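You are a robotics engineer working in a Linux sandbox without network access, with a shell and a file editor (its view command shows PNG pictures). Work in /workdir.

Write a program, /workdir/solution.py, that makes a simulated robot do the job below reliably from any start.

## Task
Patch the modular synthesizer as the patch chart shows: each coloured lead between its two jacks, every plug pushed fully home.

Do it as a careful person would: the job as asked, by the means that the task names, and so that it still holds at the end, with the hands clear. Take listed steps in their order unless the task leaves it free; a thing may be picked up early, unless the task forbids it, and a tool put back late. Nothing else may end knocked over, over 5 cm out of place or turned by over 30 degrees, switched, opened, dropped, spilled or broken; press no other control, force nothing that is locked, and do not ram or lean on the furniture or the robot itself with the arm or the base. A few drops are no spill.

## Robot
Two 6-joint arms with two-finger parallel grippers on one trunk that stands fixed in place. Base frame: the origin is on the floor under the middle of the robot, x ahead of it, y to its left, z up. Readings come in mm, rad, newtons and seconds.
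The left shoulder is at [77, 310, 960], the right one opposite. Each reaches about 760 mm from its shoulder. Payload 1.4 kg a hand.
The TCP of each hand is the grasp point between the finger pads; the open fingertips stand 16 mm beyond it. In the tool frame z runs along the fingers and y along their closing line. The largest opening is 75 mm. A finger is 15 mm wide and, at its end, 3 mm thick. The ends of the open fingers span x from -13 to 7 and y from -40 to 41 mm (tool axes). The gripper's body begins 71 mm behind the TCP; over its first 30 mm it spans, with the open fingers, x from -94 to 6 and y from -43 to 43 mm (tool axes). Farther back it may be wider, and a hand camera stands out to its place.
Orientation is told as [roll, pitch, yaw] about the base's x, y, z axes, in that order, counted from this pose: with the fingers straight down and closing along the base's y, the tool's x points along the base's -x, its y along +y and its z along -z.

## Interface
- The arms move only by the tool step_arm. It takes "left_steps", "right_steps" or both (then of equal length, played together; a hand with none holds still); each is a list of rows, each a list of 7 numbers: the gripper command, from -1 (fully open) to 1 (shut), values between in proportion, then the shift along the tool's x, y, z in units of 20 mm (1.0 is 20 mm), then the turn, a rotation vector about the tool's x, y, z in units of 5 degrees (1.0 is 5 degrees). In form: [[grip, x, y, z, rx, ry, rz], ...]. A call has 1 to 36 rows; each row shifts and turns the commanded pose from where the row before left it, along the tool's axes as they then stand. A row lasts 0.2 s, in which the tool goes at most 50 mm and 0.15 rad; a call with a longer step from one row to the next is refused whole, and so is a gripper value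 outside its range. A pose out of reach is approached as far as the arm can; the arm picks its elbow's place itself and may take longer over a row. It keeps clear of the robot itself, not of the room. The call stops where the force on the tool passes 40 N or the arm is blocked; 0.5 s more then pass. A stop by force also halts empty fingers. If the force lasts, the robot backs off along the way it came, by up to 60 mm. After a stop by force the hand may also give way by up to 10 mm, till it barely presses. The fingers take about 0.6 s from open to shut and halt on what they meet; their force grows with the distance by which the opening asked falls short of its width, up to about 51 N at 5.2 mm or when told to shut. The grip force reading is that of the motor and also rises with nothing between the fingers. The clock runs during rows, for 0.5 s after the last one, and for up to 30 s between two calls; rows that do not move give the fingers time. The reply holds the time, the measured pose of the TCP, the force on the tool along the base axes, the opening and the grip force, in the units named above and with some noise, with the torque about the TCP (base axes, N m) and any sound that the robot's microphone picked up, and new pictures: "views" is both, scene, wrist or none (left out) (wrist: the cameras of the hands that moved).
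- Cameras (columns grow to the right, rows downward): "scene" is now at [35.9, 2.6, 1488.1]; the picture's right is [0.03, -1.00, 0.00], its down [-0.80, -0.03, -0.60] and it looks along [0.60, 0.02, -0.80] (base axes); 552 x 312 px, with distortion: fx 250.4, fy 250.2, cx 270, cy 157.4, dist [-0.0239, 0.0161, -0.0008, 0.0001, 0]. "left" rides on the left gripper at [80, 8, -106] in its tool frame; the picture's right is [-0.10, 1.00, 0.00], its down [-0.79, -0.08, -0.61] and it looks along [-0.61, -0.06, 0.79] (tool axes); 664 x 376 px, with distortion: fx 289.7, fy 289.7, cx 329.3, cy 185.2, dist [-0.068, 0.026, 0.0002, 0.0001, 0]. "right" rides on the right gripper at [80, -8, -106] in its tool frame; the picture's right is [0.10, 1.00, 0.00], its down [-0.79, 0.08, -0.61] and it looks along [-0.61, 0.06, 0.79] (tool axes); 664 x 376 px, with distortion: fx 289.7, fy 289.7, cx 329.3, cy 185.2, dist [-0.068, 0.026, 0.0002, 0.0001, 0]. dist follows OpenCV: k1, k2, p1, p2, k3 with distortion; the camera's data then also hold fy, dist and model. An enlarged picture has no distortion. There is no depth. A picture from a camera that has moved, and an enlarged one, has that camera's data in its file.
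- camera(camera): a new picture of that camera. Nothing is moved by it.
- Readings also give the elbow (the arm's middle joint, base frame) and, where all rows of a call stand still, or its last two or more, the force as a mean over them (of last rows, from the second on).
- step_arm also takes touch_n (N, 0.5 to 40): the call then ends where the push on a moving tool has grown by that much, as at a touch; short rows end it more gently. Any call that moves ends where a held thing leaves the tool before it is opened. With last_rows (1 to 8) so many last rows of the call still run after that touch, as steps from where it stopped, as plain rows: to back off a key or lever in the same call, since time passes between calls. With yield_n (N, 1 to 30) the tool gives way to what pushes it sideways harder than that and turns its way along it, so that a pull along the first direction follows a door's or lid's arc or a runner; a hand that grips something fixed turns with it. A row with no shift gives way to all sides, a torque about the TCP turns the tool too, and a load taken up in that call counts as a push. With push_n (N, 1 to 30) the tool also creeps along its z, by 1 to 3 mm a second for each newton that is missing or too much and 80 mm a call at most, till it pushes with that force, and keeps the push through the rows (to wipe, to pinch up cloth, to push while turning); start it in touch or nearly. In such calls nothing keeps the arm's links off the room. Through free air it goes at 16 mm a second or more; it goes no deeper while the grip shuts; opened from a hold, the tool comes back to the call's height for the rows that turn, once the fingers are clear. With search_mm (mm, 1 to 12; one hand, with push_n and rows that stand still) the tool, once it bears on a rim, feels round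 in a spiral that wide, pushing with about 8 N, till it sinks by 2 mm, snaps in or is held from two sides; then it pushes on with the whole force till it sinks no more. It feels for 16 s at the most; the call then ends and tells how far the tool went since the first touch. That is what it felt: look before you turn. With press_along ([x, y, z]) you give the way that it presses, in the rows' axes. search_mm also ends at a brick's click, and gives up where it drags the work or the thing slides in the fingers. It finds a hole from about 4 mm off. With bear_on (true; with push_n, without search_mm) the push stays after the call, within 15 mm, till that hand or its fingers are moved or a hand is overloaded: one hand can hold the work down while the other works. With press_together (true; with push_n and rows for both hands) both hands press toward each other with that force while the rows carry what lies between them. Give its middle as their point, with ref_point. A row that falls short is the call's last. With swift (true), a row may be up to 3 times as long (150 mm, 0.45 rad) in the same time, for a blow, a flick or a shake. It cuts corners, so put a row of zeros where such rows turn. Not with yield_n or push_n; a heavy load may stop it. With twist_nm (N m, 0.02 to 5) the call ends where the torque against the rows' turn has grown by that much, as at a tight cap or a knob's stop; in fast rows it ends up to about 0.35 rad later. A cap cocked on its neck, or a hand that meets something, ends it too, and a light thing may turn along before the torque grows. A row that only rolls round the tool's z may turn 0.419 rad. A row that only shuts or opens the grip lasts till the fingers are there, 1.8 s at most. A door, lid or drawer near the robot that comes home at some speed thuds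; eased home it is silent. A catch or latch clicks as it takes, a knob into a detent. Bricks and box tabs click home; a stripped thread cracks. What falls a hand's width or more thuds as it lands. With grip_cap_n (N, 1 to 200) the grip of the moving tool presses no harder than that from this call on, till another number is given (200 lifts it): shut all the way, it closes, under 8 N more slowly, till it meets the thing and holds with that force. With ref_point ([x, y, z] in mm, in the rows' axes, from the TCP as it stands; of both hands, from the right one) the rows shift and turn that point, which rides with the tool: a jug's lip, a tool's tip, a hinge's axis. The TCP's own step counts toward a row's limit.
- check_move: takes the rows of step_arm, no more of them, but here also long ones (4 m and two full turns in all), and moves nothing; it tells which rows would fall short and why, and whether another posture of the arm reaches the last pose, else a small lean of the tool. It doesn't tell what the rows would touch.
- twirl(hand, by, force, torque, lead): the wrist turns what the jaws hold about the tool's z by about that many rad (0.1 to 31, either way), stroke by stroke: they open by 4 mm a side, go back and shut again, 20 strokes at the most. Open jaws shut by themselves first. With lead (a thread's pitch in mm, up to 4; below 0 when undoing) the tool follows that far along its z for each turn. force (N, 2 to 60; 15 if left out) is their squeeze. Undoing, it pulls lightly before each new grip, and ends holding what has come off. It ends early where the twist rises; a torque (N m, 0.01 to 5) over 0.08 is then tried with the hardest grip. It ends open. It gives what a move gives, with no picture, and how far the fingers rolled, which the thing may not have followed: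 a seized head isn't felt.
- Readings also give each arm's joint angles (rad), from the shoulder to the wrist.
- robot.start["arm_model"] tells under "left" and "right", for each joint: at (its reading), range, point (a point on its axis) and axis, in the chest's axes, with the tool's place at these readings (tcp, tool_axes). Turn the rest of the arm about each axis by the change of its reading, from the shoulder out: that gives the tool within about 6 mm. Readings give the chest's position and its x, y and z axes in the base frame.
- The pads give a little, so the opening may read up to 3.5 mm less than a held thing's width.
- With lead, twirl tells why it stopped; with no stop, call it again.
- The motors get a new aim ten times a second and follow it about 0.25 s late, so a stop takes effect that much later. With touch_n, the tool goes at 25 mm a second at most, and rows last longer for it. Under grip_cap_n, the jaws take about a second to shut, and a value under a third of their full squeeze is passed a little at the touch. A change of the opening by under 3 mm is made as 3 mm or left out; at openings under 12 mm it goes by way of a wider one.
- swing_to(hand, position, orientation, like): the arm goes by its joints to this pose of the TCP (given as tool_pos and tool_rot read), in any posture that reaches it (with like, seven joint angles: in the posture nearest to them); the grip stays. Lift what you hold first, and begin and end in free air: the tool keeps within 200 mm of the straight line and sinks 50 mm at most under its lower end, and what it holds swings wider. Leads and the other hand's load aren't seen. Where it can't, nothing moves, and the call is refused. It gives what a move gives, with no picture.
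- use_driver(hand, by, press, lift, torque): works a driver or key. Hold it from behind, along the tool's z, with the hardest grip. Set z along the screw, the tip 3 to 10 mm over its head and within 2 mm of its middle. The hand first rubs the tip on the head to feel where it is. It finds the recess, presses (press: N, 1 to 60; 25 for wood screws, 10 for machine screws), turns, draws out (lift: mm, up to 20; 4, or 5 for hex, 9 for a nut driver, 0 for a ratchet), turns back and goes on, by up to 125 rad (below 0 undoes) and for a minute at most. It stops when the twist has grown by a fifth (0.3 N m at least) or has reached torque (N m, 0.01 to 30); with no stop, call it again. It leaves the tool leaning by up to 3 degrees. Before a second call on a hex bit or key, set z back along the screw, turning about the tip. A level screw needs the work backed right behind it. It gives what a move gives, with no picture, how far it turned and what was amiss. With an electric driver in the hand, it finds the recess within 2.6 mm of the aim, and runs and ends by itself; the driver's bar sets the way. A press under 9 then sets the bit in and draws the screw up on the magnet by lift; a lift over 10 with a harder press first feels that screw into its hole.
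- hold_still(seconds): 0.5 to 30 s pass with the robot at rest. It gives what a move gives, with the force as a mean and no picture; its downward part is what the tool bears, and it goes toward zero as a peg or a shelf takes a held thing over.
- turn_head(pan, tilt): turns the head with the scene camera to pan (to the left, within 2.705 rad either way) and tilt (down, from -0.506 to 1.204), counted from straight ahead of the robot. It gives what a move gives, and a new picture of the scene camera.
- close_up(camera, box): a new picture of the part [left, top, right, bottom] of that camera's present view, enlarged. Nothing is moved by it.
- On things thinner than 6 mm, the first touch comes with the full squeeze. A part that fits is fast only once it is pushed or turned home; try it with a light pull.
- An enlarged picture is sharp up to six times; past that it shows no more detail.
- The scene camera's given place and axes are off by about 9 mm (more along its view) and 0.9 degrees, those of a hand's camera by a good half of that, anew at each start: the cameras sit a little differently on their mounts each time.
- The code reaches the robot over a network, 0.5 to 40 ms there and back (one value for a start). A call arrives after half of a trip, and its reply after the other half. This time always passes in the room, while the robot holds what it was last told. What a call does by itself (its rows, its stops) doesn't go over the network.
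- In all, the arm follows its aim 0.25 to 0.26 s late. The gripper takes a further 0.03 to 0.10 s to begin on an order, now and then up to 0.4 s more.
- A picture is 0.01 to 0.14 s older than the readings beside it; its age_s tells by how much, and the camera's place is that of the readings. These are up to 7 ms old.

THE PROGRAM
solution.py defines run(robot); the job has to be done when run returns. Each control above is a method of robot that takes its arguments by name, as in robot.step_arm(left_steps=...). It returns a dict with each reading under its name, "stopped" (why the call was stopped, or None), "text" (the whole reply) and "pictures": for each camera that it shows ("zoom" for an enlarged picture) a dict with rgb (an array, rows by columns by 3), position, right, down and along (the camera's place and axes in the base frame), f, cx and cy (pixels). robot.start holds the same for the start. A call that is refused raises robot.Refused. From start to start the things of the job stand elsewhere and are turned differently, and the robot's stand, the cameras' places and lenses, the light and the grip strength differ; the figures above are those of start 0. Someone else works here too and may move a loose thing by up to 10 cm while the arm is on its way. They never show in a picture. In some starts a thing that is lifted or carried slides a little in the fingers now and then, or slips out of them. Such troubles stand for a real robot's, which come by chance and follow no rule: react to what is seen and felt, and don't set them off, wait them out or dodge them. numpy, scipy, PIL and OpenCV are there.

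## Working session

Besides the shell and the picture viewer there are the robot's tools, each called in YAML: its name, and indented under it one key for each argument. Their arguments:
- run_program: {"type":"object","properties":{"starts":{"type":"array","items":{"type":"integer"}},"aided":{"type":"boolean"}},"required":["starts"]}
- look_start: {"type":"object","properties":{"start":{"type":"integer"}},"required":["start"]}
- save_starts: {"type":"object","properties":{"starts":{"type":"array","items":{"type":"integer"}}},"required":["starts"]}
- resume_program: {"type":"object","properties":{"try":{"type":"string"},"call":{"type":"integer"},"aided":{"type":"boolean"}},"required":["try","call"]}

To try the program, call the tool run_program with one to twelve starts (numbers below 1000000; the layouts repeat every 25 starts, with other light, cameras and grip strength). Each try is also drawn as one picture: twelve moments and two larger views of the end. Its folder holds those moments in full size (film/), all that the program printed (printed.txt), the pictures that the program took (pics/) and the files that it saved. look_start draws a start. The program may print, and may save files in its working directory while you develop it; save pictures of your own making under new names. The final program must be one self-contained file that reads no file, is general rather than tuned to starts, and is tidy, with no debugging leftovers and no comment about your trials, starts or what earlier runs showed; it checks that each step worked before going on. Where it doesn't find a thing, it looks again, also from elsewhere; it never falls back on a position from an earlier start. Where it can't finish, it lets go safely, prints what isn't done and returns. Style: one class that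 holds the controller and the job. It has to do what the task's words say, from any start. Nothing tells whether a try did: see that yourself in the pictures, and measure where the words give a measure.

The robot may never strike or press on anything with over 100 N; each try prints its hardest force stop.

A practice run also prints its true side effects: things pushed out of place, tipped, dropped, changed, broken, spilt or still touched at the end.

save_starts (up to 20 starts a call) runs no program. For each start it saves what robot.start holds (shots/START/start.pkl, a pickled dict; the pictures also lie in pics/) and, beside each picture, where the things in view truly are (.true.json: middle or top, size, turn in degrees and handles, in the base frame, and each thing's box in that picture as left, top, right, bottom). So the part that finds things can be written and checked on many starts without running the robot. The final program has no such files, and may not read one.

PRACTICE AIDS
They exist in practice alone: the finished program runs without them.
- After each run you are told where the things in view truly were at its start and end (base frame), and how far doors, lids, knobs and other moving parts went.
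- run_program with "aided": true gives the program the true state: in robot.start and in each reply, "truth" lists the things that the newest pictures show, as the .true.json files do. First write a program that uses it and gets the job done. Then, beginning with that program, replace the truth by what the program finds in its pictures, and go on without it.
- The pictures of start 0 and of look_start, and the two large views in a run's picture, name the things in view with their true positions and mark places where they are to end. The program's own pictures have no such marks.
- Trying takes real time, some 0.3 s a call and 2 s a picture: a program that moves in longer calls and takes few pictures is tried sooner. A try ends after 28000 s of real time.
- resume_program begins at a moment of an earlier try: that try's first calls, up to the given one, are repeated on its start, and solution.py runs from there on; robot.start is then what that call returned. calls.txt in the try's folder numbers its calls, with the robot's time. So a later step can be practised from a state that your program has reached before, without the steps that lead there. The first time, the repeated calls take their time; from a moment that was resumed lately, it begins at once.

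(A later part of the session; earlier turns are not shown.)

View /tmp/m.png

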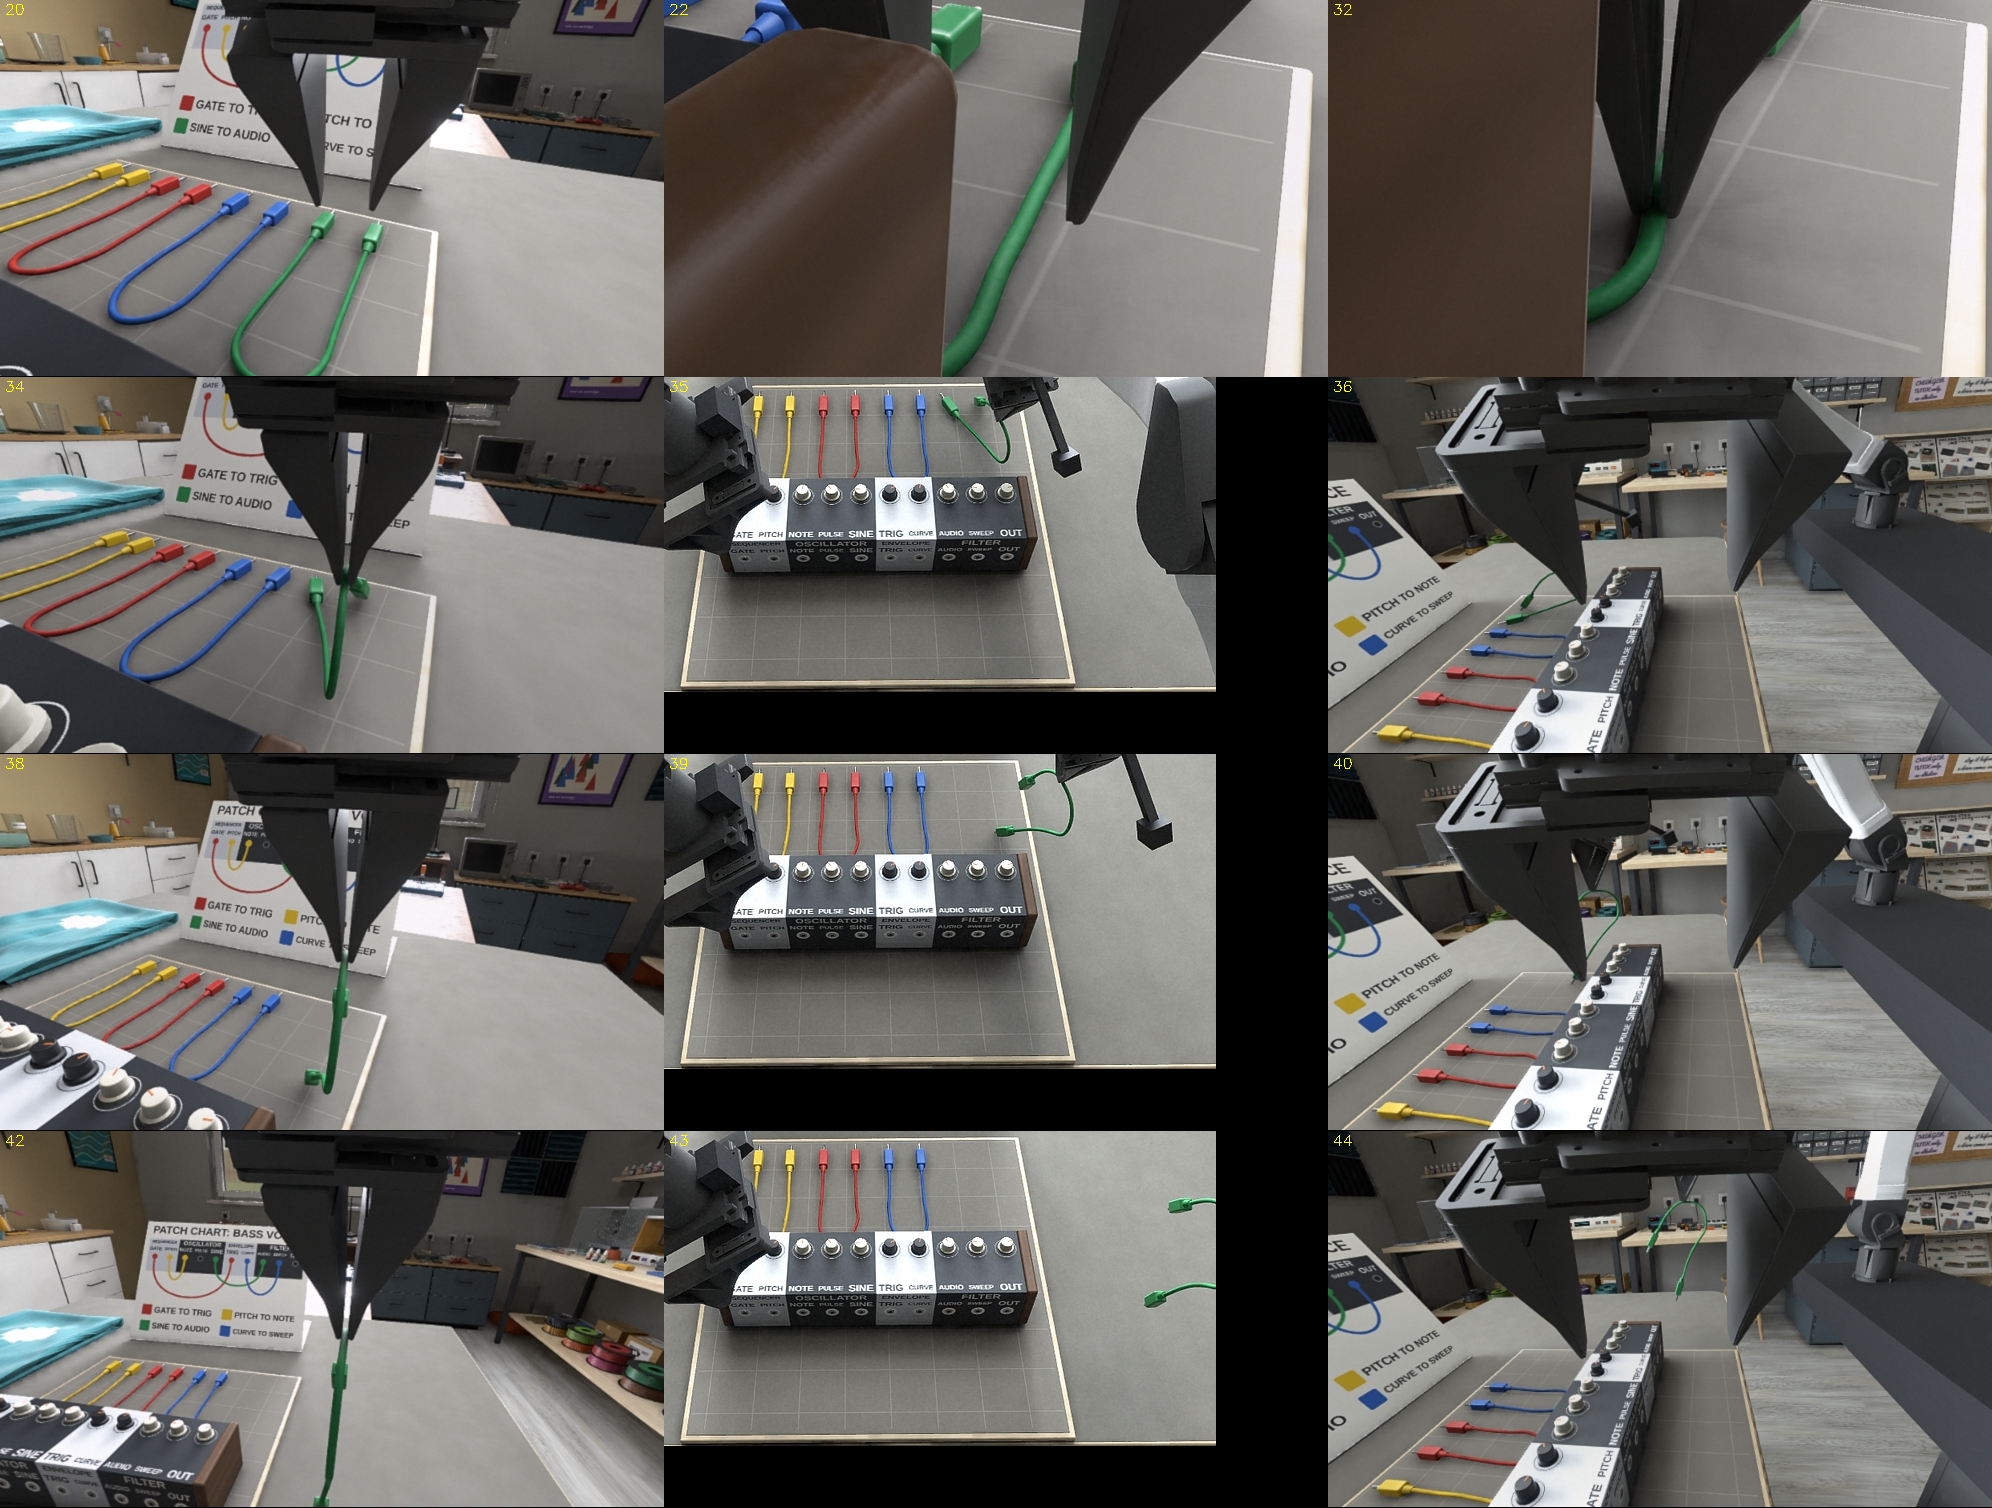

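```bash
cd /workdir && ls && cat core.py
```

```text
an.py
ba.py
base.py
core.py
dev.py
e1.py
e2.py
e3.py
e4.py
e5.py
lib.py
mont.py
pics
reach.py
runs
shots
solution.py
start0
t1.py
t2.py
t3.py
t4.py
vis.py
import cv2
import numpy as np
from scipy.optimize import least_squares
from scipy.spatial.transform import Rotation

SIDE = {'left': 1, 'right': -1}
FINGERS_DOWN = np.diag([-1.0, 1.0, -1.0])
TIP = np.array([1.5, 0.0, 16.0])
MAX_STRETCH = 510.0

PITCH, JACK_Z, CASE_H, CASE_D = 33.0, 30.0, 68.0, 84.0
LIGHT = np.array([1, 1, 0, 0, 0, 1, 1, 0, 0, 0], bool)
JACK_Y = (4.5 - np.arange(10)) * PITCH


def turn(vector):
    return cv2.Rodrigues(np.array(vector, float))[0]


def turn_of(R):
    return Rotation.from_matrix(R).as_rotvec()


def pose(R=np.eye(3), p=(0, 0, 0)):
    T = np.eye(4)
    T[:3, :3], T[:3, 3] = R, p
    return T


def inv(T):
    return pose(T[:3, :3].T, -T[:3, :3].T @ T[:3, 3])


def apply(T, points):
    return np.asarray(points, float) @ T[:3, :3].T + T[:3, 3]


def nudge(T, x):
    return T @ pose(turn(x[:3]), x[3:6])


def shifted(T, by):
    return pose(T[:3, :3], T[:3, 3] + by)


def attitude(heading, tilt, roll=0.0):
    """Tool axes: fingers leaning from the vertical toward a heading, then rolled (degrees)."""
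    heading, tilt, roll = np.radians([heading, tilt, roll])
    return turn([0, 0, heading]) @ turn([0, -tilt, 0]) @ FINGERS_DOWN @ turn([0, 0, roll])


def tip_pose(R, point):
    return pose(R, point - R @ TIP)


def link_frames(q, side):
    steps = [((0, 0, 0), (0, 0, -side), q[0]), ((20, 0, 0), (0, 1, 0), q[1]),
             ((0, 0, 264), (0, 1, 0), q[2] - np.pi / 2), ((245, 0, 60), (0, 1, 0), q[3]),
             ((74, 0, 0), (0, 0, side), q[4] - np.pi / 2), ((0, 0, 0), (-side, 0, 0), q[5])]
    T, frames, axes = np.eye(4), [], []
    for offset, axis, angle in steps:
        T = T @ pose(turn(np.multiply(axis, angle)), offset)
        frames.append(T)
        axes.append(T[:3, :3] @ axis)
    return frames, axes


def forward(q, side):
    return link_frames(q, side)[0][5] @ pose([[0, 0, 1], [0, 1, 0], [-1, 0, 0]], (166.3, 0, -44.4))


def gravity_torques(q, side):
    frames, axes = link_frames(q, side)
    masses = [(1, 1.5, (0, 0, 132)), (2, 1.0, (122, 0, 30)), (3, 0.8, (60, 0, 20)), (5, 0.9, (76, 0, 0))]
    torque = np.zeros(6)
    for link, mass, centre in masses:
        centre = apply(frames[link], centre)
        for j in range(link + 1):
            arm = centre - frames[j][:3, 3]
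            torque[j] += mass * 9.81e-3 * (axes[j][1] * arm[0] - axes[j][0] * arm[1])
    return torque


def inverse(T, side):
    """Joint angles and shoulder-to-wrist distance for one or many tool poses in the arm's frame."""
    R = T[..., :3, :3]
    w = T[..., :3, 3] + R @ np.array([-44.4, 0, -166.3])
    a = np.arctan2(w[..., 1], w[..., 0])
    c, s, z = np.cos(a), np.sin(a), R[..., 2]
    pitch = np.arctan2(-z[..., 2], z[..., 0] * c + z[..., 1] * s)
    r = np.hypot(w[..., 0], w[..., 1]) - 20 - 74 * np.cos(pitch)
    h = w[..., 2] + 74 * np.sin(pitch)
    stretch, upper, fore = np.hypot(r, h), 264, np.hypot(245, 60)
    bend = np.arccos(np.clip((np.minimum(stretch, 514) ** 2 - upper ** 2 - fore ** 2) / (2 * upper * fore), -1, 1))
    q1 = np.arctan2(r, h) - np.arctan2(fore * np.sin(bend), upper + fore * np.cos(bend))
    q2 = bend + np.arctan2(60, 245)
    q4 = np.pi / 2 + side * np.arcsin(np.clip(z[..., 1] * c - z[..., 0] * s, -1, 1))
    x0 = -np.stack([c * np.sin(pitch), s * np.sin(pitch), np.cos(pitch)], -1)
    q5 = -side * np.arctan2((np.cross(x0, R[..., 0]) * z).sum(-1), (x0 * R[..., 0]).sum(-1))
    return np.stack([-side * a, q1, q2, pitch + np.pi / 2 - q1 - q2, q4, q5], -1), stretch


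def camera_pose(picture):
    axes = np.array([picture['right'], picture['down'], picture['along']]).T
    return pose(Rotation.from_matrix(axes).as_matrix(), picture['position'])


def project(picture, P):
    """Pixels of points given in the camera's frame."""
    P = np.asarray(P, float)
    z = np.maximum(P[..., 2], 1e-3)
    x, y = P[..., 0] / z, P[..., 1] / z
    if 'dist' in picture:
        k1, k2, p1, p2, k3 = picture['dist']
        r2 = np.minimum(x * x + y * y, 4.0)
        g = 1 + r2 * (k1 + r2 * (k2 + r2 * k3))
        x, y = x * g + 2 * p1 * x * y + p2 * (r2 + 2 * x * x), y * g + p1 * (r2 + 2 * y * y) + 2 * p2 * x * y
    return np.stack([x * picture['f'] + picture['cx'], y * picture.get('fy', picture['f']) + picture['cy']], -1)


def sample(image, uv, fill=np.nan):
    uv = np.clip(uv, -1e4, 1e4).astype(np.float32)
    out = cv2.remap(image, uv.reshape(-1, uv.shape[-2], 2), None, cv2.INTER_LINEAR,
                    borderMode=cv2.BORDER_CONSTANT, borderValue=(fill,) * 4)
    return out.reshape(uv.shape[:-1] + image.shape[2:])


def brightness(picture):
    if 'grey' not in picture:
        picture['grey'] = cv2.GaussianBlur(np.log(picture['rgb'].astype(np.float32).mean(2) + 20), (0, 0), 0.8)
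    return picture['grey']


def synth_edges():
    """Rows of point, tangent, way to the brighter side, and whether that side is known."""
    rows = []
    for i in np.flatnonzero(LIGHT[:-1] != LIGHT[1:]):
        y, bright = JACK_Y[i] - PITCH / 2, 1 if LIGHT[i] else -1
        rows += [(0, y, z, 0, 0, 1, 0, bright, 0, 1) for z in np.arange(4, 66, 3)]
        rows += [(x, y, CASE_H, 1, 0, 0, 0, bright, 0, 1) for x in np.arange(4, 82, 4)]
    for y, light in zip(JACK_Y, LIGHT):
        for a in np.linspace(0, 2 * np.pi, 8 if light else 16, endpoint=False):
            c, s = np.cos(a), np.sin(a)
            if light:
                rows.append((-0.6, y + 2.2 * c, JACK_Z + 2.2 * s, 0, -s, c, 0, c, s, 1))
            else:
                rows.append((0, y + 7.75 * c, JACK_Z + 7.75 * s, 0, -s, c, 0, -c, -s, 1))
        for d in (-11, 0, 11):
            rows.append((0, y + d, CASE_H, 0, 1, 0, 0, 0, 1, 0))
            if light:
                rows.append((CASE_D, y + d, CASE_H, 0, 1, 0, -1, 0, 0, 0))
    return np.array(rows, float)


SYNTH_EDGES = synth_edges()


def find_edges(picture, image, T, edges, reach, least):
    """Look across each model edge for the nearest strong step in the image."""
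    uv, ahead, aside = (project(picture, apply(T, edges[:, :3] + 0.2 * d)) for d in (0, edges[:, 3:6], edges[:, 6:9]))
    normal = (ahead - uv)[:, ::-1] * [1, -1]
    normal /= np.linalg.norm(normal, axis=1)[:, None] + 1e-9
    normal *= np.where((normal * (aside - uv)).sum(1) < 0, -1, 1)[:, None]
    k = np.arange(-np.ceil(reach) - 1, np.ceil(reach) + 1.1, 0.5)
    line = uv[:, None] + k[:, None] * normal[:, None]
    profile = sum(sample(image, line + d * normal[:, None, ::-1] * [1, -1]) for d in (-1, 0, 1)) / 3
    slope, k = np.nan_to_num(profile[:, 4:] - profile[:, :-4]), k[3:-3]
    slope = np.where(edges[:, 9:] > 0, slope, np.abs(slope))
    before, here, after = slope[:, :-2], slope[:, 1:-1], slope[:, 2:]
    peaks = np.where((here >= before) & (here > after), here, 0)
    best = np.arange(len(edges)), (peaks * np.exp(-0.5 * (k / reach) ** 2)).argmax(1)
    offset = k[best[1]] + 0.25 * (before - after)[best] / np.minimum((before - 2 * here + after)[best], -1e-6)
    return peaks[best] > least, normal, uv + offset[:, None] * normal


def track_synth(picture, T, reaches=(5, 3, 2, 1.2, 1)):
    """Refine the synth's pose in the camera; also gives how many edge points agree, and their share."""
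    start, eye, edges = T, inv(T)[:3, 3], SYNTH_EDGES
    if eye[2] < CASE_H + 12:
        edges = edges[edges[:, 0] < 1]
    if eye[0] > -15:
        edges = edges[edges[:, 2] >= CASE_H]
    uv = project(picture, apply(T, edges[:, :3]))
    edges = edges[((uv > 2) & (uv < np.array(picture['rgb'].shape[1::-1]) - 3)).all(1)]
    if len(edges) < 30:
        return T, 0, 0.0
    scale = picture['f'] / np.median(apply(T, edges[:, :3])[:, 2])
    for reach in reaches:
        seen, normal, found = find_edges(picture, brightness(picture), T, edges, max(reach * scale, 2), 0.05)

        def misfit(x):
            return ((project(picture, apply(nudge(T, x), edges[seen, :3])) - found[seen]) * normal[seen]).sum(1)

        def cost(x):
            D = inv(start) @ nudge(T, x)
            return np.r_[misfit(x) / max(0.3, 0.25 * reach * scale), turn_of(D[:3, :3]) / 0.03, D[:3, 3] / 10]

        x = least_squares(cost, np.zeros(6), loss='cauchy', x_scale=[0.005] * 3 + [1] * 3, ftol=1e-5).x
        agree = int((np.abs(misfit(x)) < max(0.7, 0.3 * scale)).sum())
        T = nudge(T, x)
    return T, agree, agree / len(edges)


def detail(image, size):
    return image - 0.7 * cv2.GaussianBlur(image, (0, 0), size)


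def search_panel(picture, T, span=70):
    """Slide the front panel's pattern over the picture to get the synth's rough pose in the camera."""
    def grid(margin):
        y, z = np.meshgrid(164 + margin - np.arange(0, 330 + 2 * margin, 2),
                           CASE_H - 1 + margin - np.arange(0, CASE_H + 2 * margin, 2))
        return np.stack([0 * y, y, z], -1)

    _, y, z = np.moveaxis(grid(0), -1, 0)
    module = ((165 - y) // PITCH).astype(int)
    radius = np.hypot(y - JACK_Y[module], z - JACK_Z)
    pattern = np.select([radius < 2.4, radius < 7.75, LIGHT[module], z > 43], [0, 1, 0.85, 0.25], 0)
    pattern = detail(cv2.GaussianBlur(pattern.astype(np.float32), (0, 0), 0.75), 6)
    image = cv2.GaussianBlur(brightness(picture), (0, 0), picture['f'] / max(T[2, 3], 100))
    points, best = grid(span), (-1, T)
    for roll in np.linspace(-0.15, 0.15, 7):
        for yaw in (-0.1, 0, 0.1):
            for depth in (-36, -24, -12, 0, 12, 24, 36):
                U = nudge(T, [roll, 0, yaw, depth, 0, 0])
                flat = sample(image, project(picture, apply(U, points)), float(image.mean()))
                _, score, _, (a, b) = cv2.minMaxLoc(cv2.matchTemplate(detail(flat, 6), pattern, cv2.TM_CCOEFF_NORMED))
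                if score > best[0]:
                    best = score, nudge(U, [0, 0, 0, 0, span - 2 * a, span - 2 * b])
    return best[1]


def search_top(picture, camera):
    """Places in the room, best first, where the picture shows the pattern of the synth's top."""
    y, x = np.meshgrid(163.5 - np.arange(0, 330, 3), CASE_D - 1.5 - np.arange(0, CASE_D, 3))
    module = ((165 - y) // PITCH).astype(int)
    knob = np.hypot(y - JACK_Y[module], x - 65) < 8
    pattern = cv2.GaussianBlur(np.where(knob, 1 - LIGHT[module], LIGHT[module]).astype(np.float32), (0, 0), 1)
    y, x = np.meshgrid(598.5 - np.arange(0, 1200, 3), 758.5 - np.arange(0, 510, 3))
    image, found = brightness(picture), []
    for height in (710, 750, 790):
        for yaw in np.radians(np.arange(-30, 31, 3)):
            U = pose(turn([0, 0, yaw]), (0, 0, height))
            points = apply(inv(camera) @ U, np.stack([x, y, 0 * x + CASE_H], -1))
            flat = sample(image, project(picture, points), float(image.mean()))
            _, score, _, (a, b) = cv2.minMaxLoc(cv2.matchTemplate(flat, pattern, cv2.TM_CCOEFF_NORMED))
            found.append((score, U @ pose(p=(760 - 3 * b - CASE_D, 600 - 3 * a - 165, 0))))
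    return [T for _, T in sorted(found, key=lambda item: -item[0])]


def find_fingertip(picture, expected):
    """Pixel of the dark, pointed fingertip near a point given in the camera's frame."""
    image, mm = brightness(picture), picture['f'] / expected[2]
    u, v = project(picture, expected)
    half = int(9 * mm)
    a, b = np.meshgrid(*[np.arange(-half, half + 1) / mm] * 2)
    inside = (b > 0) & (np.abs(a) < 1.2 + 0.15 * b)
    outside = (b < 0) | (np.abs(a) > 2.5 + 0.7 * b)
    near = np.hypot(a, b) < 9
    kernel = (outside & near) / (outside & near).sum() - (inside & near) / (inside & near).sum()
    score = cv2.filter2D(image, -1, kernel.astype(np.float32), borderType=cv2.BORDER_REPLICATE)
    columns, rows = np.meshgrid(np.arange(image.shape[1]), np.arange(image.shape[0]))
    _, contrast, _, (u, v) = cv2.minMaxLoc(np.where(np.hypot(columns - u, rows - v) < 20 * mm, score, 0))
    window = np.hypot(columns - u, rows - v) < 5 * mm
    dark = window & (image < np.mean(np.percentile(image[window], [8, 70])))
    if contrast < 0.15 or not dark.any():
        return None
    top = np.percentile(rows[dark], 1)
    return np.array([columns[dark & (rows < top + 0.8 * mm)].mean(), top])


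def level(T):
    return pose(turn([0, 0, np.arctan2(-T[0, 1], T[1, 1])]), T[:3, 3])


class Patcher:
    ERROR_SIZES = np.r_[[0.03] * 3, [0.05] * 3, [0.002] * 3, [0.008] * 3, [12.0] * 3, [0.007] * 3, [1.0] * 3]

    def __init__(self, robot):
        self.robot = robot
        self.state = robot.start
        chest = pose(np.array(self.state['chest axes']).T, self.state['chest position'])
        self.base, self.limits, self.mount, self.views = {}, {}, {}, dict(self.state['pictures'])
        for hand in SIDE:
            model = self.state['arm_model'][hand]
            self.base[hand] = chest @ pose(p=(*model['point'][0][:2], model['point'][1][2]))
            self.limits[hand] = np.delete(model['range'], 2, 0).T + [[0.04], [-0.04]]
            self.mount[hand] = inv(self.reading(hand)) @ camera_pose(self.views[hand])
        self.command = {hand: self.reading(hand) for hand in SIDE}
        self.grip = {hand: -1.0 for hand in SIDE}
        self.errors = {hand: np.zeros(len(self.ERROR_SIZES)) for hand in SIDE}
        self.sightings = {hand: [] for hand in SIDE}
        self.synth = self.head = None

    # ---- arm model

    def reading(self, hand):
        R = Rotation.from_euler('xyz', self.state[hand + '_tool_rot']).as_matrix()
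        return pose(R @ FINGERS_DOWN, self.state[hand + '_tool_pos'])

    def joints(self, hand):
        return inverse(inv(self.base[hand]) @ self.reading(hand), SIDE[hand])[0]

    def modelled_tool(self, hand, q, torque, errors):
        return shifted(self.base[hand] @ forward(q + errors[:6] + errors[6:12] * torque, SIDE[hand]), errors[12:15])

    def true_pose(self, hand, T=None):
        q = inverse(inv(self.base[hand]) @ (self.reading(hand) if T is None else T), SIDE[hand])[0]
        return self.modelled_tool(hand, q, gravity_torques(q, SIDE[hand]), self.errors[hand])

    def camera_in_tool(self, hand, errors=None):
        return nudge(self.mount[hand], (self.errors[hand] if errors is None else errors)[15:])

    def calibrate(self, hand, camera):
        """Fit the arm's joint offsets and sag to all camera poses that were measured against the synth."""
        q = self.joints(hand)
        self.sightings[hand].append((q, gravity_torques(q, SIDE[hand]), camera))

        def cost(u):
            errors, terms = u * self.ERROR_SIZES, [u]
            mount = inv(self.camera_in_tool(hand, errors))
            for q, torque, seen in self.sightings[hand]:
                D = inv(self.modelled_tool(hand, q, torque, errors)) @ seen @ mount
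                terms += [D[:3, 3] / 0.8, cv2.Rodrigues(D[:3, :3])[0].ravel() / 0.005]
            return np.concatenate(terms)

        fit = least_squares(cost, self.errors[hand] / self.ERROR_SIZES, max_nfev=4)
        self.errors[hand] = fit.x * self.ERROR_SIZES

    def solve(self, hand, T):
        """Joint readings that put the tool truly at the poses T, and whether the arm can take them."""
        errors = self.errors[hand]
        q, stretch = inverse(inv(shifted(self.base[hand], errors[12:15])) @ T, SIDE[hand])
        q = q - errors[:6]
        if q.ndim == 1:
            q = q - errors[6:12] * gravity_torques(q, SIDE[hand])
        low, high = self.limits[hand]
        return q, (stretch < MAX_STRETCH) & ((q > low) & (q < high)).all(-1) & (q[..., 2] > 0.4)

    def command_for(self, hand, T):
        q = np.clip(self.solve(hand, T)[0], *self.limits[hand])
        q[2] = max(q[2], 0.36)
        return self.base[hand] @ forward(q, SIDE[hand])

    # ---- motion

    def call(self, name, **arguments):
        reply = getattr(self.robot, name)(**arguments)
        if 'left_tool_pos' in reply:
            self.state = reply
        return reply

    def aim(self, hand):
        return self.true_pose(hand, self.command[hand])

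    def move(self, hand, *targets, step=25.0, rest=0, **options):
        """Go in straight lines through true poses; tells whether the whole way was made."""
        here, command, rows = self.aim(hand), self.command[hand], []
        for target in targets:
            swing, shift = turn_of(here[:3, :3].T @ target[:3, :3]), target[:3, 3] - here[:3, 3]
            count = max(1, int(np.ceil(max(np.linalg.norm(shift) / step, np.linalg.norm(swing) / 0.11))))
            for part in np.arange(1, count + 1) / count:
                following = self.command_for(hand, shifted(nudge(here, np.r_[swing * part, 0, 0, 0]), shift * part))
                rows += self.rows_between(hand, command, following)
                command = following
            here = target
        rows += [[self.grip[hand]] + [0.0] * 6] * rest
        return self.play(hand, rows, command, **options)

    def rows_between(self, hand, A, B):
        swing, shift = turn_of(A[:3, :3].T @ B[:3, :3]), B[:3, 3] - A[:3, 3]
        count = 1 + int(max(np.linalg.norm(shift) / 45, np.linalg.norm(swing) / 0.14))
        return [[self.grip[hand], *map(float, (A[:3, :3] @ turn(swing * i / count)).T @ shift / count / 20),
                 *map(float, swing / count / np.radians(5))] for i in range(count)]

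    def play(self, hand, rows, end, **options):
        for first in range(0, len(rows), 36):
            reply = self.call('step_arm', **{hand + '_steps': rows[first:first + 36]}, **options)
            if reply['stopped'] or 'out of reach' in reply['text']:
                self.command[hand] = self.reading(hand)
                return False
        self.command[hand] = end
        return True

    def jaws(self, hand, width, **options):
        self.grip[hand] = float(np.clip(1 - width / 37.5, -1, 1))
        self.play(hand, [[self.grip[hand]] + [0.0] * 6], self.command[hand], **options)
        return self.state[hand + '_gripper_width']

    def park(self, hand):
        self.move(hand, pose(attitude(0, 10), (280, 430 * SIDE[hand], 960)), step=35)

    # ---- seeing

    def snap(self, camera):
        self.views[camera] = self.call('camera', camera=camera)['pictures'][camera]
        return self.views[camera]

    def zoom(self, camera, points, margin=0):
        """An enlarged picture of points given in the camera's frame."""
        view = self.views[camera]
        size = np.array(view['rgb'].shape[1::-1], float)
        uv = np.clip(project(view, points), 0, size)
        half = np.maximum((np.ptp(uv, axis=0) / 2 + margin) / size, 1 / 12).max().clip(0, 0.5) * size
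        middle = np.clip((uv.min(0) + uv.max(0)) / 2, half, size - half)
        box = [float(value) for value in (*(middle - half), *(middle + half))]
        return self.call('close_up', camera=camera, box=box)['pictures']['zoom']

    def find_synth(self):
        corners = [(x, y, z) for x in (0, CASE_D) for y in (-200, 200) for z in (0, CASE_H)]
        for pan, tilt in ((0, 0.92), (0.3, 0.95), (-0.3, 0.95), (0, 0.75)):
            view = self.views['scene'] = self.call('turn_head', pan=pan, tilt=tilt)['pictures']['scene']
            camera = camera_pose(view)
            for guess in search_top(view, camera)[:6:2]:
                picture = self.zoom('scene', apply(inv(camera) @ guess, corners))
                T, count, share = track_synth(picture, search_panel(picture, inv(camera) @ guess, 40))
                if count > 170:
                    self.synth = level(camera @ T)
                    self.head = self.synth @ inv(T)
                    return True
        return False

    def find_fingertips(self, hand):
        """Correct the hand camera's place on the hand by where it sees the open fingertips."""
        half = self.state[hand + '_gripper_width'] / 2 + 1.2
        tips = apply(inv(self.mount[hand]), [(7, -half, 16), (7, half, 16)])
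        picture = self.zoom(hand, tips, 40)
        found = [find_fingertip(picture, tip) for tip in tips]
        if any(pixel is None for pixel in found):
            return False
        fit = least_squares(lambda x: (project(picture, tips - x) - found).ravel(), np.zeros(3))
        if np.abs(fit.fun).max() > 6 or np.linalg.norm(fit.x) > 25:
            return False
        self.mount[hand] = self.mount[hand] @ pose(p=fit.x)
        return True

    def sight_synth(self, hand, search=False):
        """Measure the hand camera's true pose against the synth."""
        picture = self.snap(hand)
        guess = inv(self.true_pose(hand) @ self.camera_in_tool(hand)) @ self.synth
        T, count, share = track_synth(picture, search_panel(picture, guess) if search else guess)
        if count < 100 or share < 0.55:
            return None if search else self.sight_synth(hand, True)
        return self.synth @ inv(T)
```

```bash
cd /workdir && cat dev.py e5.py an.py reach.py mont.py; ls runs 2>/dev/null; ls tries 2>/dev/null
```

```text
import pickle, time
class Logged:
    def __init__(s,robot): s._r=robot;s.start=robot.start;s.Refused=robot.Refused;s.log=[];s.p=None;s.tag=''
    def __getattr__(s,name):
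        def f(**kw):
            r=getattr(s._r,name)(**kw)
            st=r if 'left_tool_pos' in r else s.p.state
            e=dict(n=len(s.log)+1,name=name,kw=kw,tag=s.tag,text=r['text'],stopped=r['stopped'],truth=r.get('truth'),state={k:v for k,v in st.items() if k not in('pictures','truth','arm_model')})
            if r.get('pictures'):
                e['pictures']={c:{**{k:v for k,v in p.items() if k not in('rgb',)},'png':cv2.imencode('.png',p['rgb'])[1]} for c,p in r['pictures'].items()}
            e['vars']=pickle.dumps({k:v for k,v in s.p.__dict__.items() if k not in('robot','state','views') and not callable(v)})
            s.log.append(e)
            return r
        return f
def show(p,h,tag=''):
    T=inv(p.synth)@p.true_pose(h);C=inv(p.synth)@p.aim(h);s=p.state
    print(len(p.robot.log),tag,h[0],'t',s['time'],'tip',apply(T,TIP).round(1),'lag',(T[:3,3]-C[:3,3]).round(1),'F',s[h+'_ft_force'],'w',s[h+'_gripper_width'],s[h+'_grasp_force'],s['stopped'] or '')
def run(robot):
    np.set_printoptions(suppress=True,linewidth=200,precision=2)
    r=Logged(robot)
    if 'arm_model' in robot.start and robot.start['time']==0: p=Patcher(r)
    else:
        p=Patcher.__new__(Patcher);p.__dict__.update(pickle.loads(RESUME));p.robot=r;p.state=robot.start
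        p.views={c:robot.camera(camera=c)['pictures'][c] for c in ('scene','left','right')}
    r.p=p
    try: job(p)
    finally:
        pickle.dump(dict(start=robot.start,log=r.log,vars=pickle.dumps({k:v for k,v in p.__dict__.items() if k not in('robot','state','views') and not callable(v)})),open('log.pkl','wb'))
def setup(p,hands):
    for h in SIDE: p.park(h)
    print(p.find_synth(),p.synth[:3,3],np.degrees(turn_of(p.synth[:3,:3])))
    S=p.synth
    for h in hands:
        sd=SIDE[h]
        p.move(h,pose(attitude(0,0),(300,S[1,3]*.5+sd*90,900)),step=35,rest=1)
        print(p.find_fingertips(h))
        p.jaws(h,0)
        for i,(hd,tilt,x,y,z) in enumerate([(0,25,-80,60,150),(0,30,-50,-30,70),(35,28,40,110,150),(0,30,-60,150,80)]):
            p.move(h,pose(attitude(-sd*hd,tilt),S[:3,3]*[1,.5,1]+(x,sd*y,z)),rest=1)
            C=p.sight_synth(h,i==0)
            if C is not None:
                D=inv(p.true_pose(h))@C@inv(p.camera_in_tool(h));print(h,D[:3,3],np.degrees(turn_of(D[:3,:3])))
                p.calibrate(h,C)
        print(np.degrees(p.errors[h][:6]),p.errors[h][12:15],p.errors[h][18:])
        p.park(h)
def W(p,hd,tilt,roll,x,y,z): return p.synth@tip_pose(attitude(hd,tilt,roll),np.array([x,y,z],float))
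def look(p,other='left',pts=None):
    p.zoom('scene',apply(inv(p.head)@p.synth,[(x,y,0) for x in (-140,310) for y in (-350,220)]))
    if other: p.snap(other)
def job(p):
    setup(p,['right'])
    h='right'
    p.move('left',pose(attitude(-80,30),(400,130,960)))
    p.jaws(h,24)
    p.move(h,W(p,15,25,0,100,-157,150),W(p,15,25,0,170,-157,40),rest=1);show(p,h)
    p.snap(h)
    p.move(h,W(p,15,25,0,170,-157,12),rest=1);show(p,h)
    p.zoom(h,apply(inv(p.mount[h]),[TIP]),60)
    for z in (8,4,1,-2,-5,-8):
        p.move(h,W(p,15,25,0,170,-157,z),rest=2);show(p,h,f'z{z}')
    p.move(h,W(p,15,25,0,170,-157,-2),rest=2);show(p,h)
    p.zoom(h,apply(inv(p.mount[h]),[TIP]),60)
    p.jaws(h,0,grip_cap_n=20);show(p,h)
    p.zoom(h,apply(inv(p.mount[h]),[TIP]),60)
    p.move(h,W(p,15,25,0,170,-157,60),step=15,rest=1);show(p,h);p.snap(h);look(p)
    p.move(h,W(p,15,35,0,140,-200,200),step=15,rest=1);show(p,h);p.snap(h);look(p)
    p.move(h,W(p,15,35,0,50,-270,260),W(p,0,30,0,-40,-300,260),step=15,rest=1);show(p,h);p.snap(h);look(p)
import pickle,glob,sys,time
exec(open('/workdir/core.py').read())
from mont import mont
np.set_printoptions(suppress=True,linewidth=200,precision=2)
def load(d):
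    if not d.startswith('runs'): d=sorted(glob.glob(f'/workdir/runs/*{d}*'))[-1]
    return pickle.load(open(d+'/log.pkl','rb'))
def pic(e):
    p=dict(list(e['pictures'].values())[0]);p['rgb']=cv2.imdecode(p['png'],1);return p
def ctl(L,e):
    p=Patcher.__new__(Patcher);p.__dict__.update(pickle.loads(e['vars']));p.state=e['state'];p.views=dict(L['start'].get('pictures',{}));return p
def bgr(p,label=None):
    im=p['rgb'][...,::-1].copy()
    if label: cv2.putText(im,str(label),(4,14),0,.5,(0,255,255),1)
    return im
def dots(im,uv,col=(0,255,0),r=1):
    for u in np.reshape(uv,(-1,2)):
        if np.abs(u).max()<1e4: cv2.circle(im,(int(round(u[0])),int(round(u[1]))),r,col,-1)
    return im
def sheet(L,ns=None,cols=3,scale=1,flip=True):
    ims=[]
    for e in L['log']:
        if 'pictures' in e and (ns is None or e['n'] in ns):
            p=pic(e)
            if flip and e['kw'].get('camera') in('left','right'): p['rgb']=p['rgb'][::-1,::-1]
            ims.append(bgr(p,f"{e['n']} {e['tag']}"))
    mont(ims,'/tmp/m.png',cols,scale)
from lib import *
np.set_printoptions(precision=2,suppress=True,linewidth=200)
def ikb(R,p,side):
    "batch analytic IK: R (n,3,3), p (n,3) -> q (n,6), stretch"
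    W=p+R@np.array([-44.4,0,-166.3]);d=W-[60,300*side,960]
    a=np.arctan2(d[:,1],d[:,0]);er=np.stack([np.cos(a),np.sin(a),0*a],1);et=np.stack([-np.sin(a),np.cos(a),0*a],1)
    z=R[:,:,2];zr=(z*er).sum(1);zt=(z*et).sum(1);pit=np.arctan2(-z[:,2],zr)
    r=np.hypot(d[:,0],d[:,1])-20-74*np.cos(pit);h=d[:,2]+74*np.sin(pit);D=np.hypot(r,h)
    L1,L2,of=264,np.hypot(245,60),np.arctan2(60,245)
    c=(D*D-L1*L1-L2*L2)/(2*L1*L2);b=np.arccos(np.clip(c,-1,1))
    q2=np.arctan2(r,h)-np.arctan2(L2*np.sin(b),L1+L2*np.cos(b));q3=b+of
    q4=pit+np.pi/2-q2-q3;q5=np.pi/2+side*np.arcsin(np.clip(zt,-1,1))
    x0=-(er*np.sin(pit)[:,None]);x0[:,2]=-np.cos(pit)
    q6=-side*np.arctan2((np.cross(x0,R[:,:,0])*z).sum(1),(x0*R[:,:,0]).sum(1))
    return np.stack([-side*a,q2,q3,q4,q5,q6],1),D
def cloud(w):
    P=[]
    for s,f in ((20,-18),(30,-25),(45,-37),(60,-52),(70,-72)):
        for x in (f,7):
            for y in (1,-1): P+=[(x,y*w/2,16-s),(x,y*(w/2+3+.33*s),16-s)]
    P+=[(x,y,z) for x in (-94,-60,-27,6) for y in (-43,0,43) for z in (-62,-90)]
    P+=[(-44+33*np.cos(a),33*np.sin(a),z) for a in np.arange(8)*np.pi/4 for z in (-120,-160,-200)]
    P+=[(x,0,-120) for x in (10,35,60)]
    P+=[(88+x,y,-117+z) for x,z in ((19,0),(-19,0),(0,19),(0,-19)) for y in (-22,22)]
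    return np.array(P,float)
def clear(R,p,C,ys):
    P=np.einsum('nij,mj->nmi',R,C)+p[:,None]-[450,ys,749]
    def box(lo,hi):
        d=np.maximum(np.array(lo)-P,P-np.array(hi));return np.linalg.norm(np.maximum(d,0),axis=-1)+np.minimum(d.max(-1),0)
    fl=P[...,2].copy();fl[:,:16]+=15
    return np.minimum(np.minimum(box([-2,-177,-50],[86,177,70]),box([49,-160,0],[69,160,85])),fl).min(1)
if __name__=='__main__':
    d=pickle.load(open('shots/0/start.pkl','rb'))
    for h,sd in (('left',1),('right',-1)):
        K=Kin(d,h);q=np.array([.3,.5,1.2,.4,1.9,.7]);T=K.fk(q);print(ikb(T[None,:3,:3],T[None,:3,3],sd))
    rng=np.array([[-2.58,3.02],[-1.53,2.05],[.03,3.05],[-1.53,1.53],[.035,3.1],[-2.05,2.05]])
    G=np.array([(y,t,r) for y in range(-90,91,10) for t in range(0,61,3) for r in range(-180,180,10)]);R=np.array([ori(*g) for g in G]);C=cloud(24)
    for y in (-200,-100,-50,-22):
      for x,u in ((578,(0,1,0)),(600,(1,0,0)),(620,(1,0,0)),(640,(1,0,0)),(660,(1,0,0)),(680,(1,0,0)),(705,(1,0,0))):
        p=np.array([x,y,751])-R@np.array([1,0,16]);q,D=ikb(R,p,-1)
        ok=(D<505)&((q>rng[:,0]+.1)&(q<rng[:,1]-.1)).all(1)
        cl=np.full(len(R),-99.);cl[ok]=clear(R[ok],p[ok],C,-20)
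        inc=np.degrees(np.arcsin(abs(R[:,2,1])));ang=np.degrees(np.arccos(np.clip(abs(R[:,:,1]@u)/np.hypot(R[:,0,1],R[:,1,1]),0,1)))
        out=[]
        for mi,ma in ((10,60),(20,50),(30,45)):
            m=ok&(inc<mi)&(ang>ma)
            if m.any(): i=np.flatnonzero(m)[cl[m].argmax()];out.append(f'{G[i]} cl {cl[i]:.0f} inc {inc[i]:.0f} ang {ang[i]:.0f}')
            else: out.append('-')
        print(y,x,' | '.join(out))
import sys,cv2,numpy as np
def mont(files,out,cols=2,scale=1.0):
    ims=[cv2.imread(f) if isinstance(f,str) else f for f in files]
    H=max(i.shape[0] for i in ims);W=max(i.shape[1] for i in ims)
    pads=[]
    for f,i in zip(files,ims):
        p=np.zeros((H,W,3),np.uint8);p[:i.shape[0],:i.shape[1]]=i
        if isinstance(f,str): cv2.putText(p,f.split('/')[-1][:-4],(4,14),0,0.45,(0,255,255),1)
        pads.append(p)
    while len(pads)%cols: pads.append(np.zeros((H,W,3),np.uint8))
    m=np.vstack([np.hstack(pads[i:i+cols]) for i in range(0,len(pads),cols)])
    if scale!=1: m=cv2.resize(m,None,fx=scale,fy=scale,interpolation=cv2.INTER_CUBIC if scale>1 else cv2.INTER_AREA)
    cv2.imwrite(out,m)
if __name__=='__main__':
    mont(sys.argv[3:],'/tmp/m.png',int(sys.argv[1]),float(sys.argv[2]))
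003_start0
004_start0
005_start0
006_start0
006_start3
006_start8
007_start1
007_start10
007_start15
007_start21
007_start23
007_start6
008_start0
```

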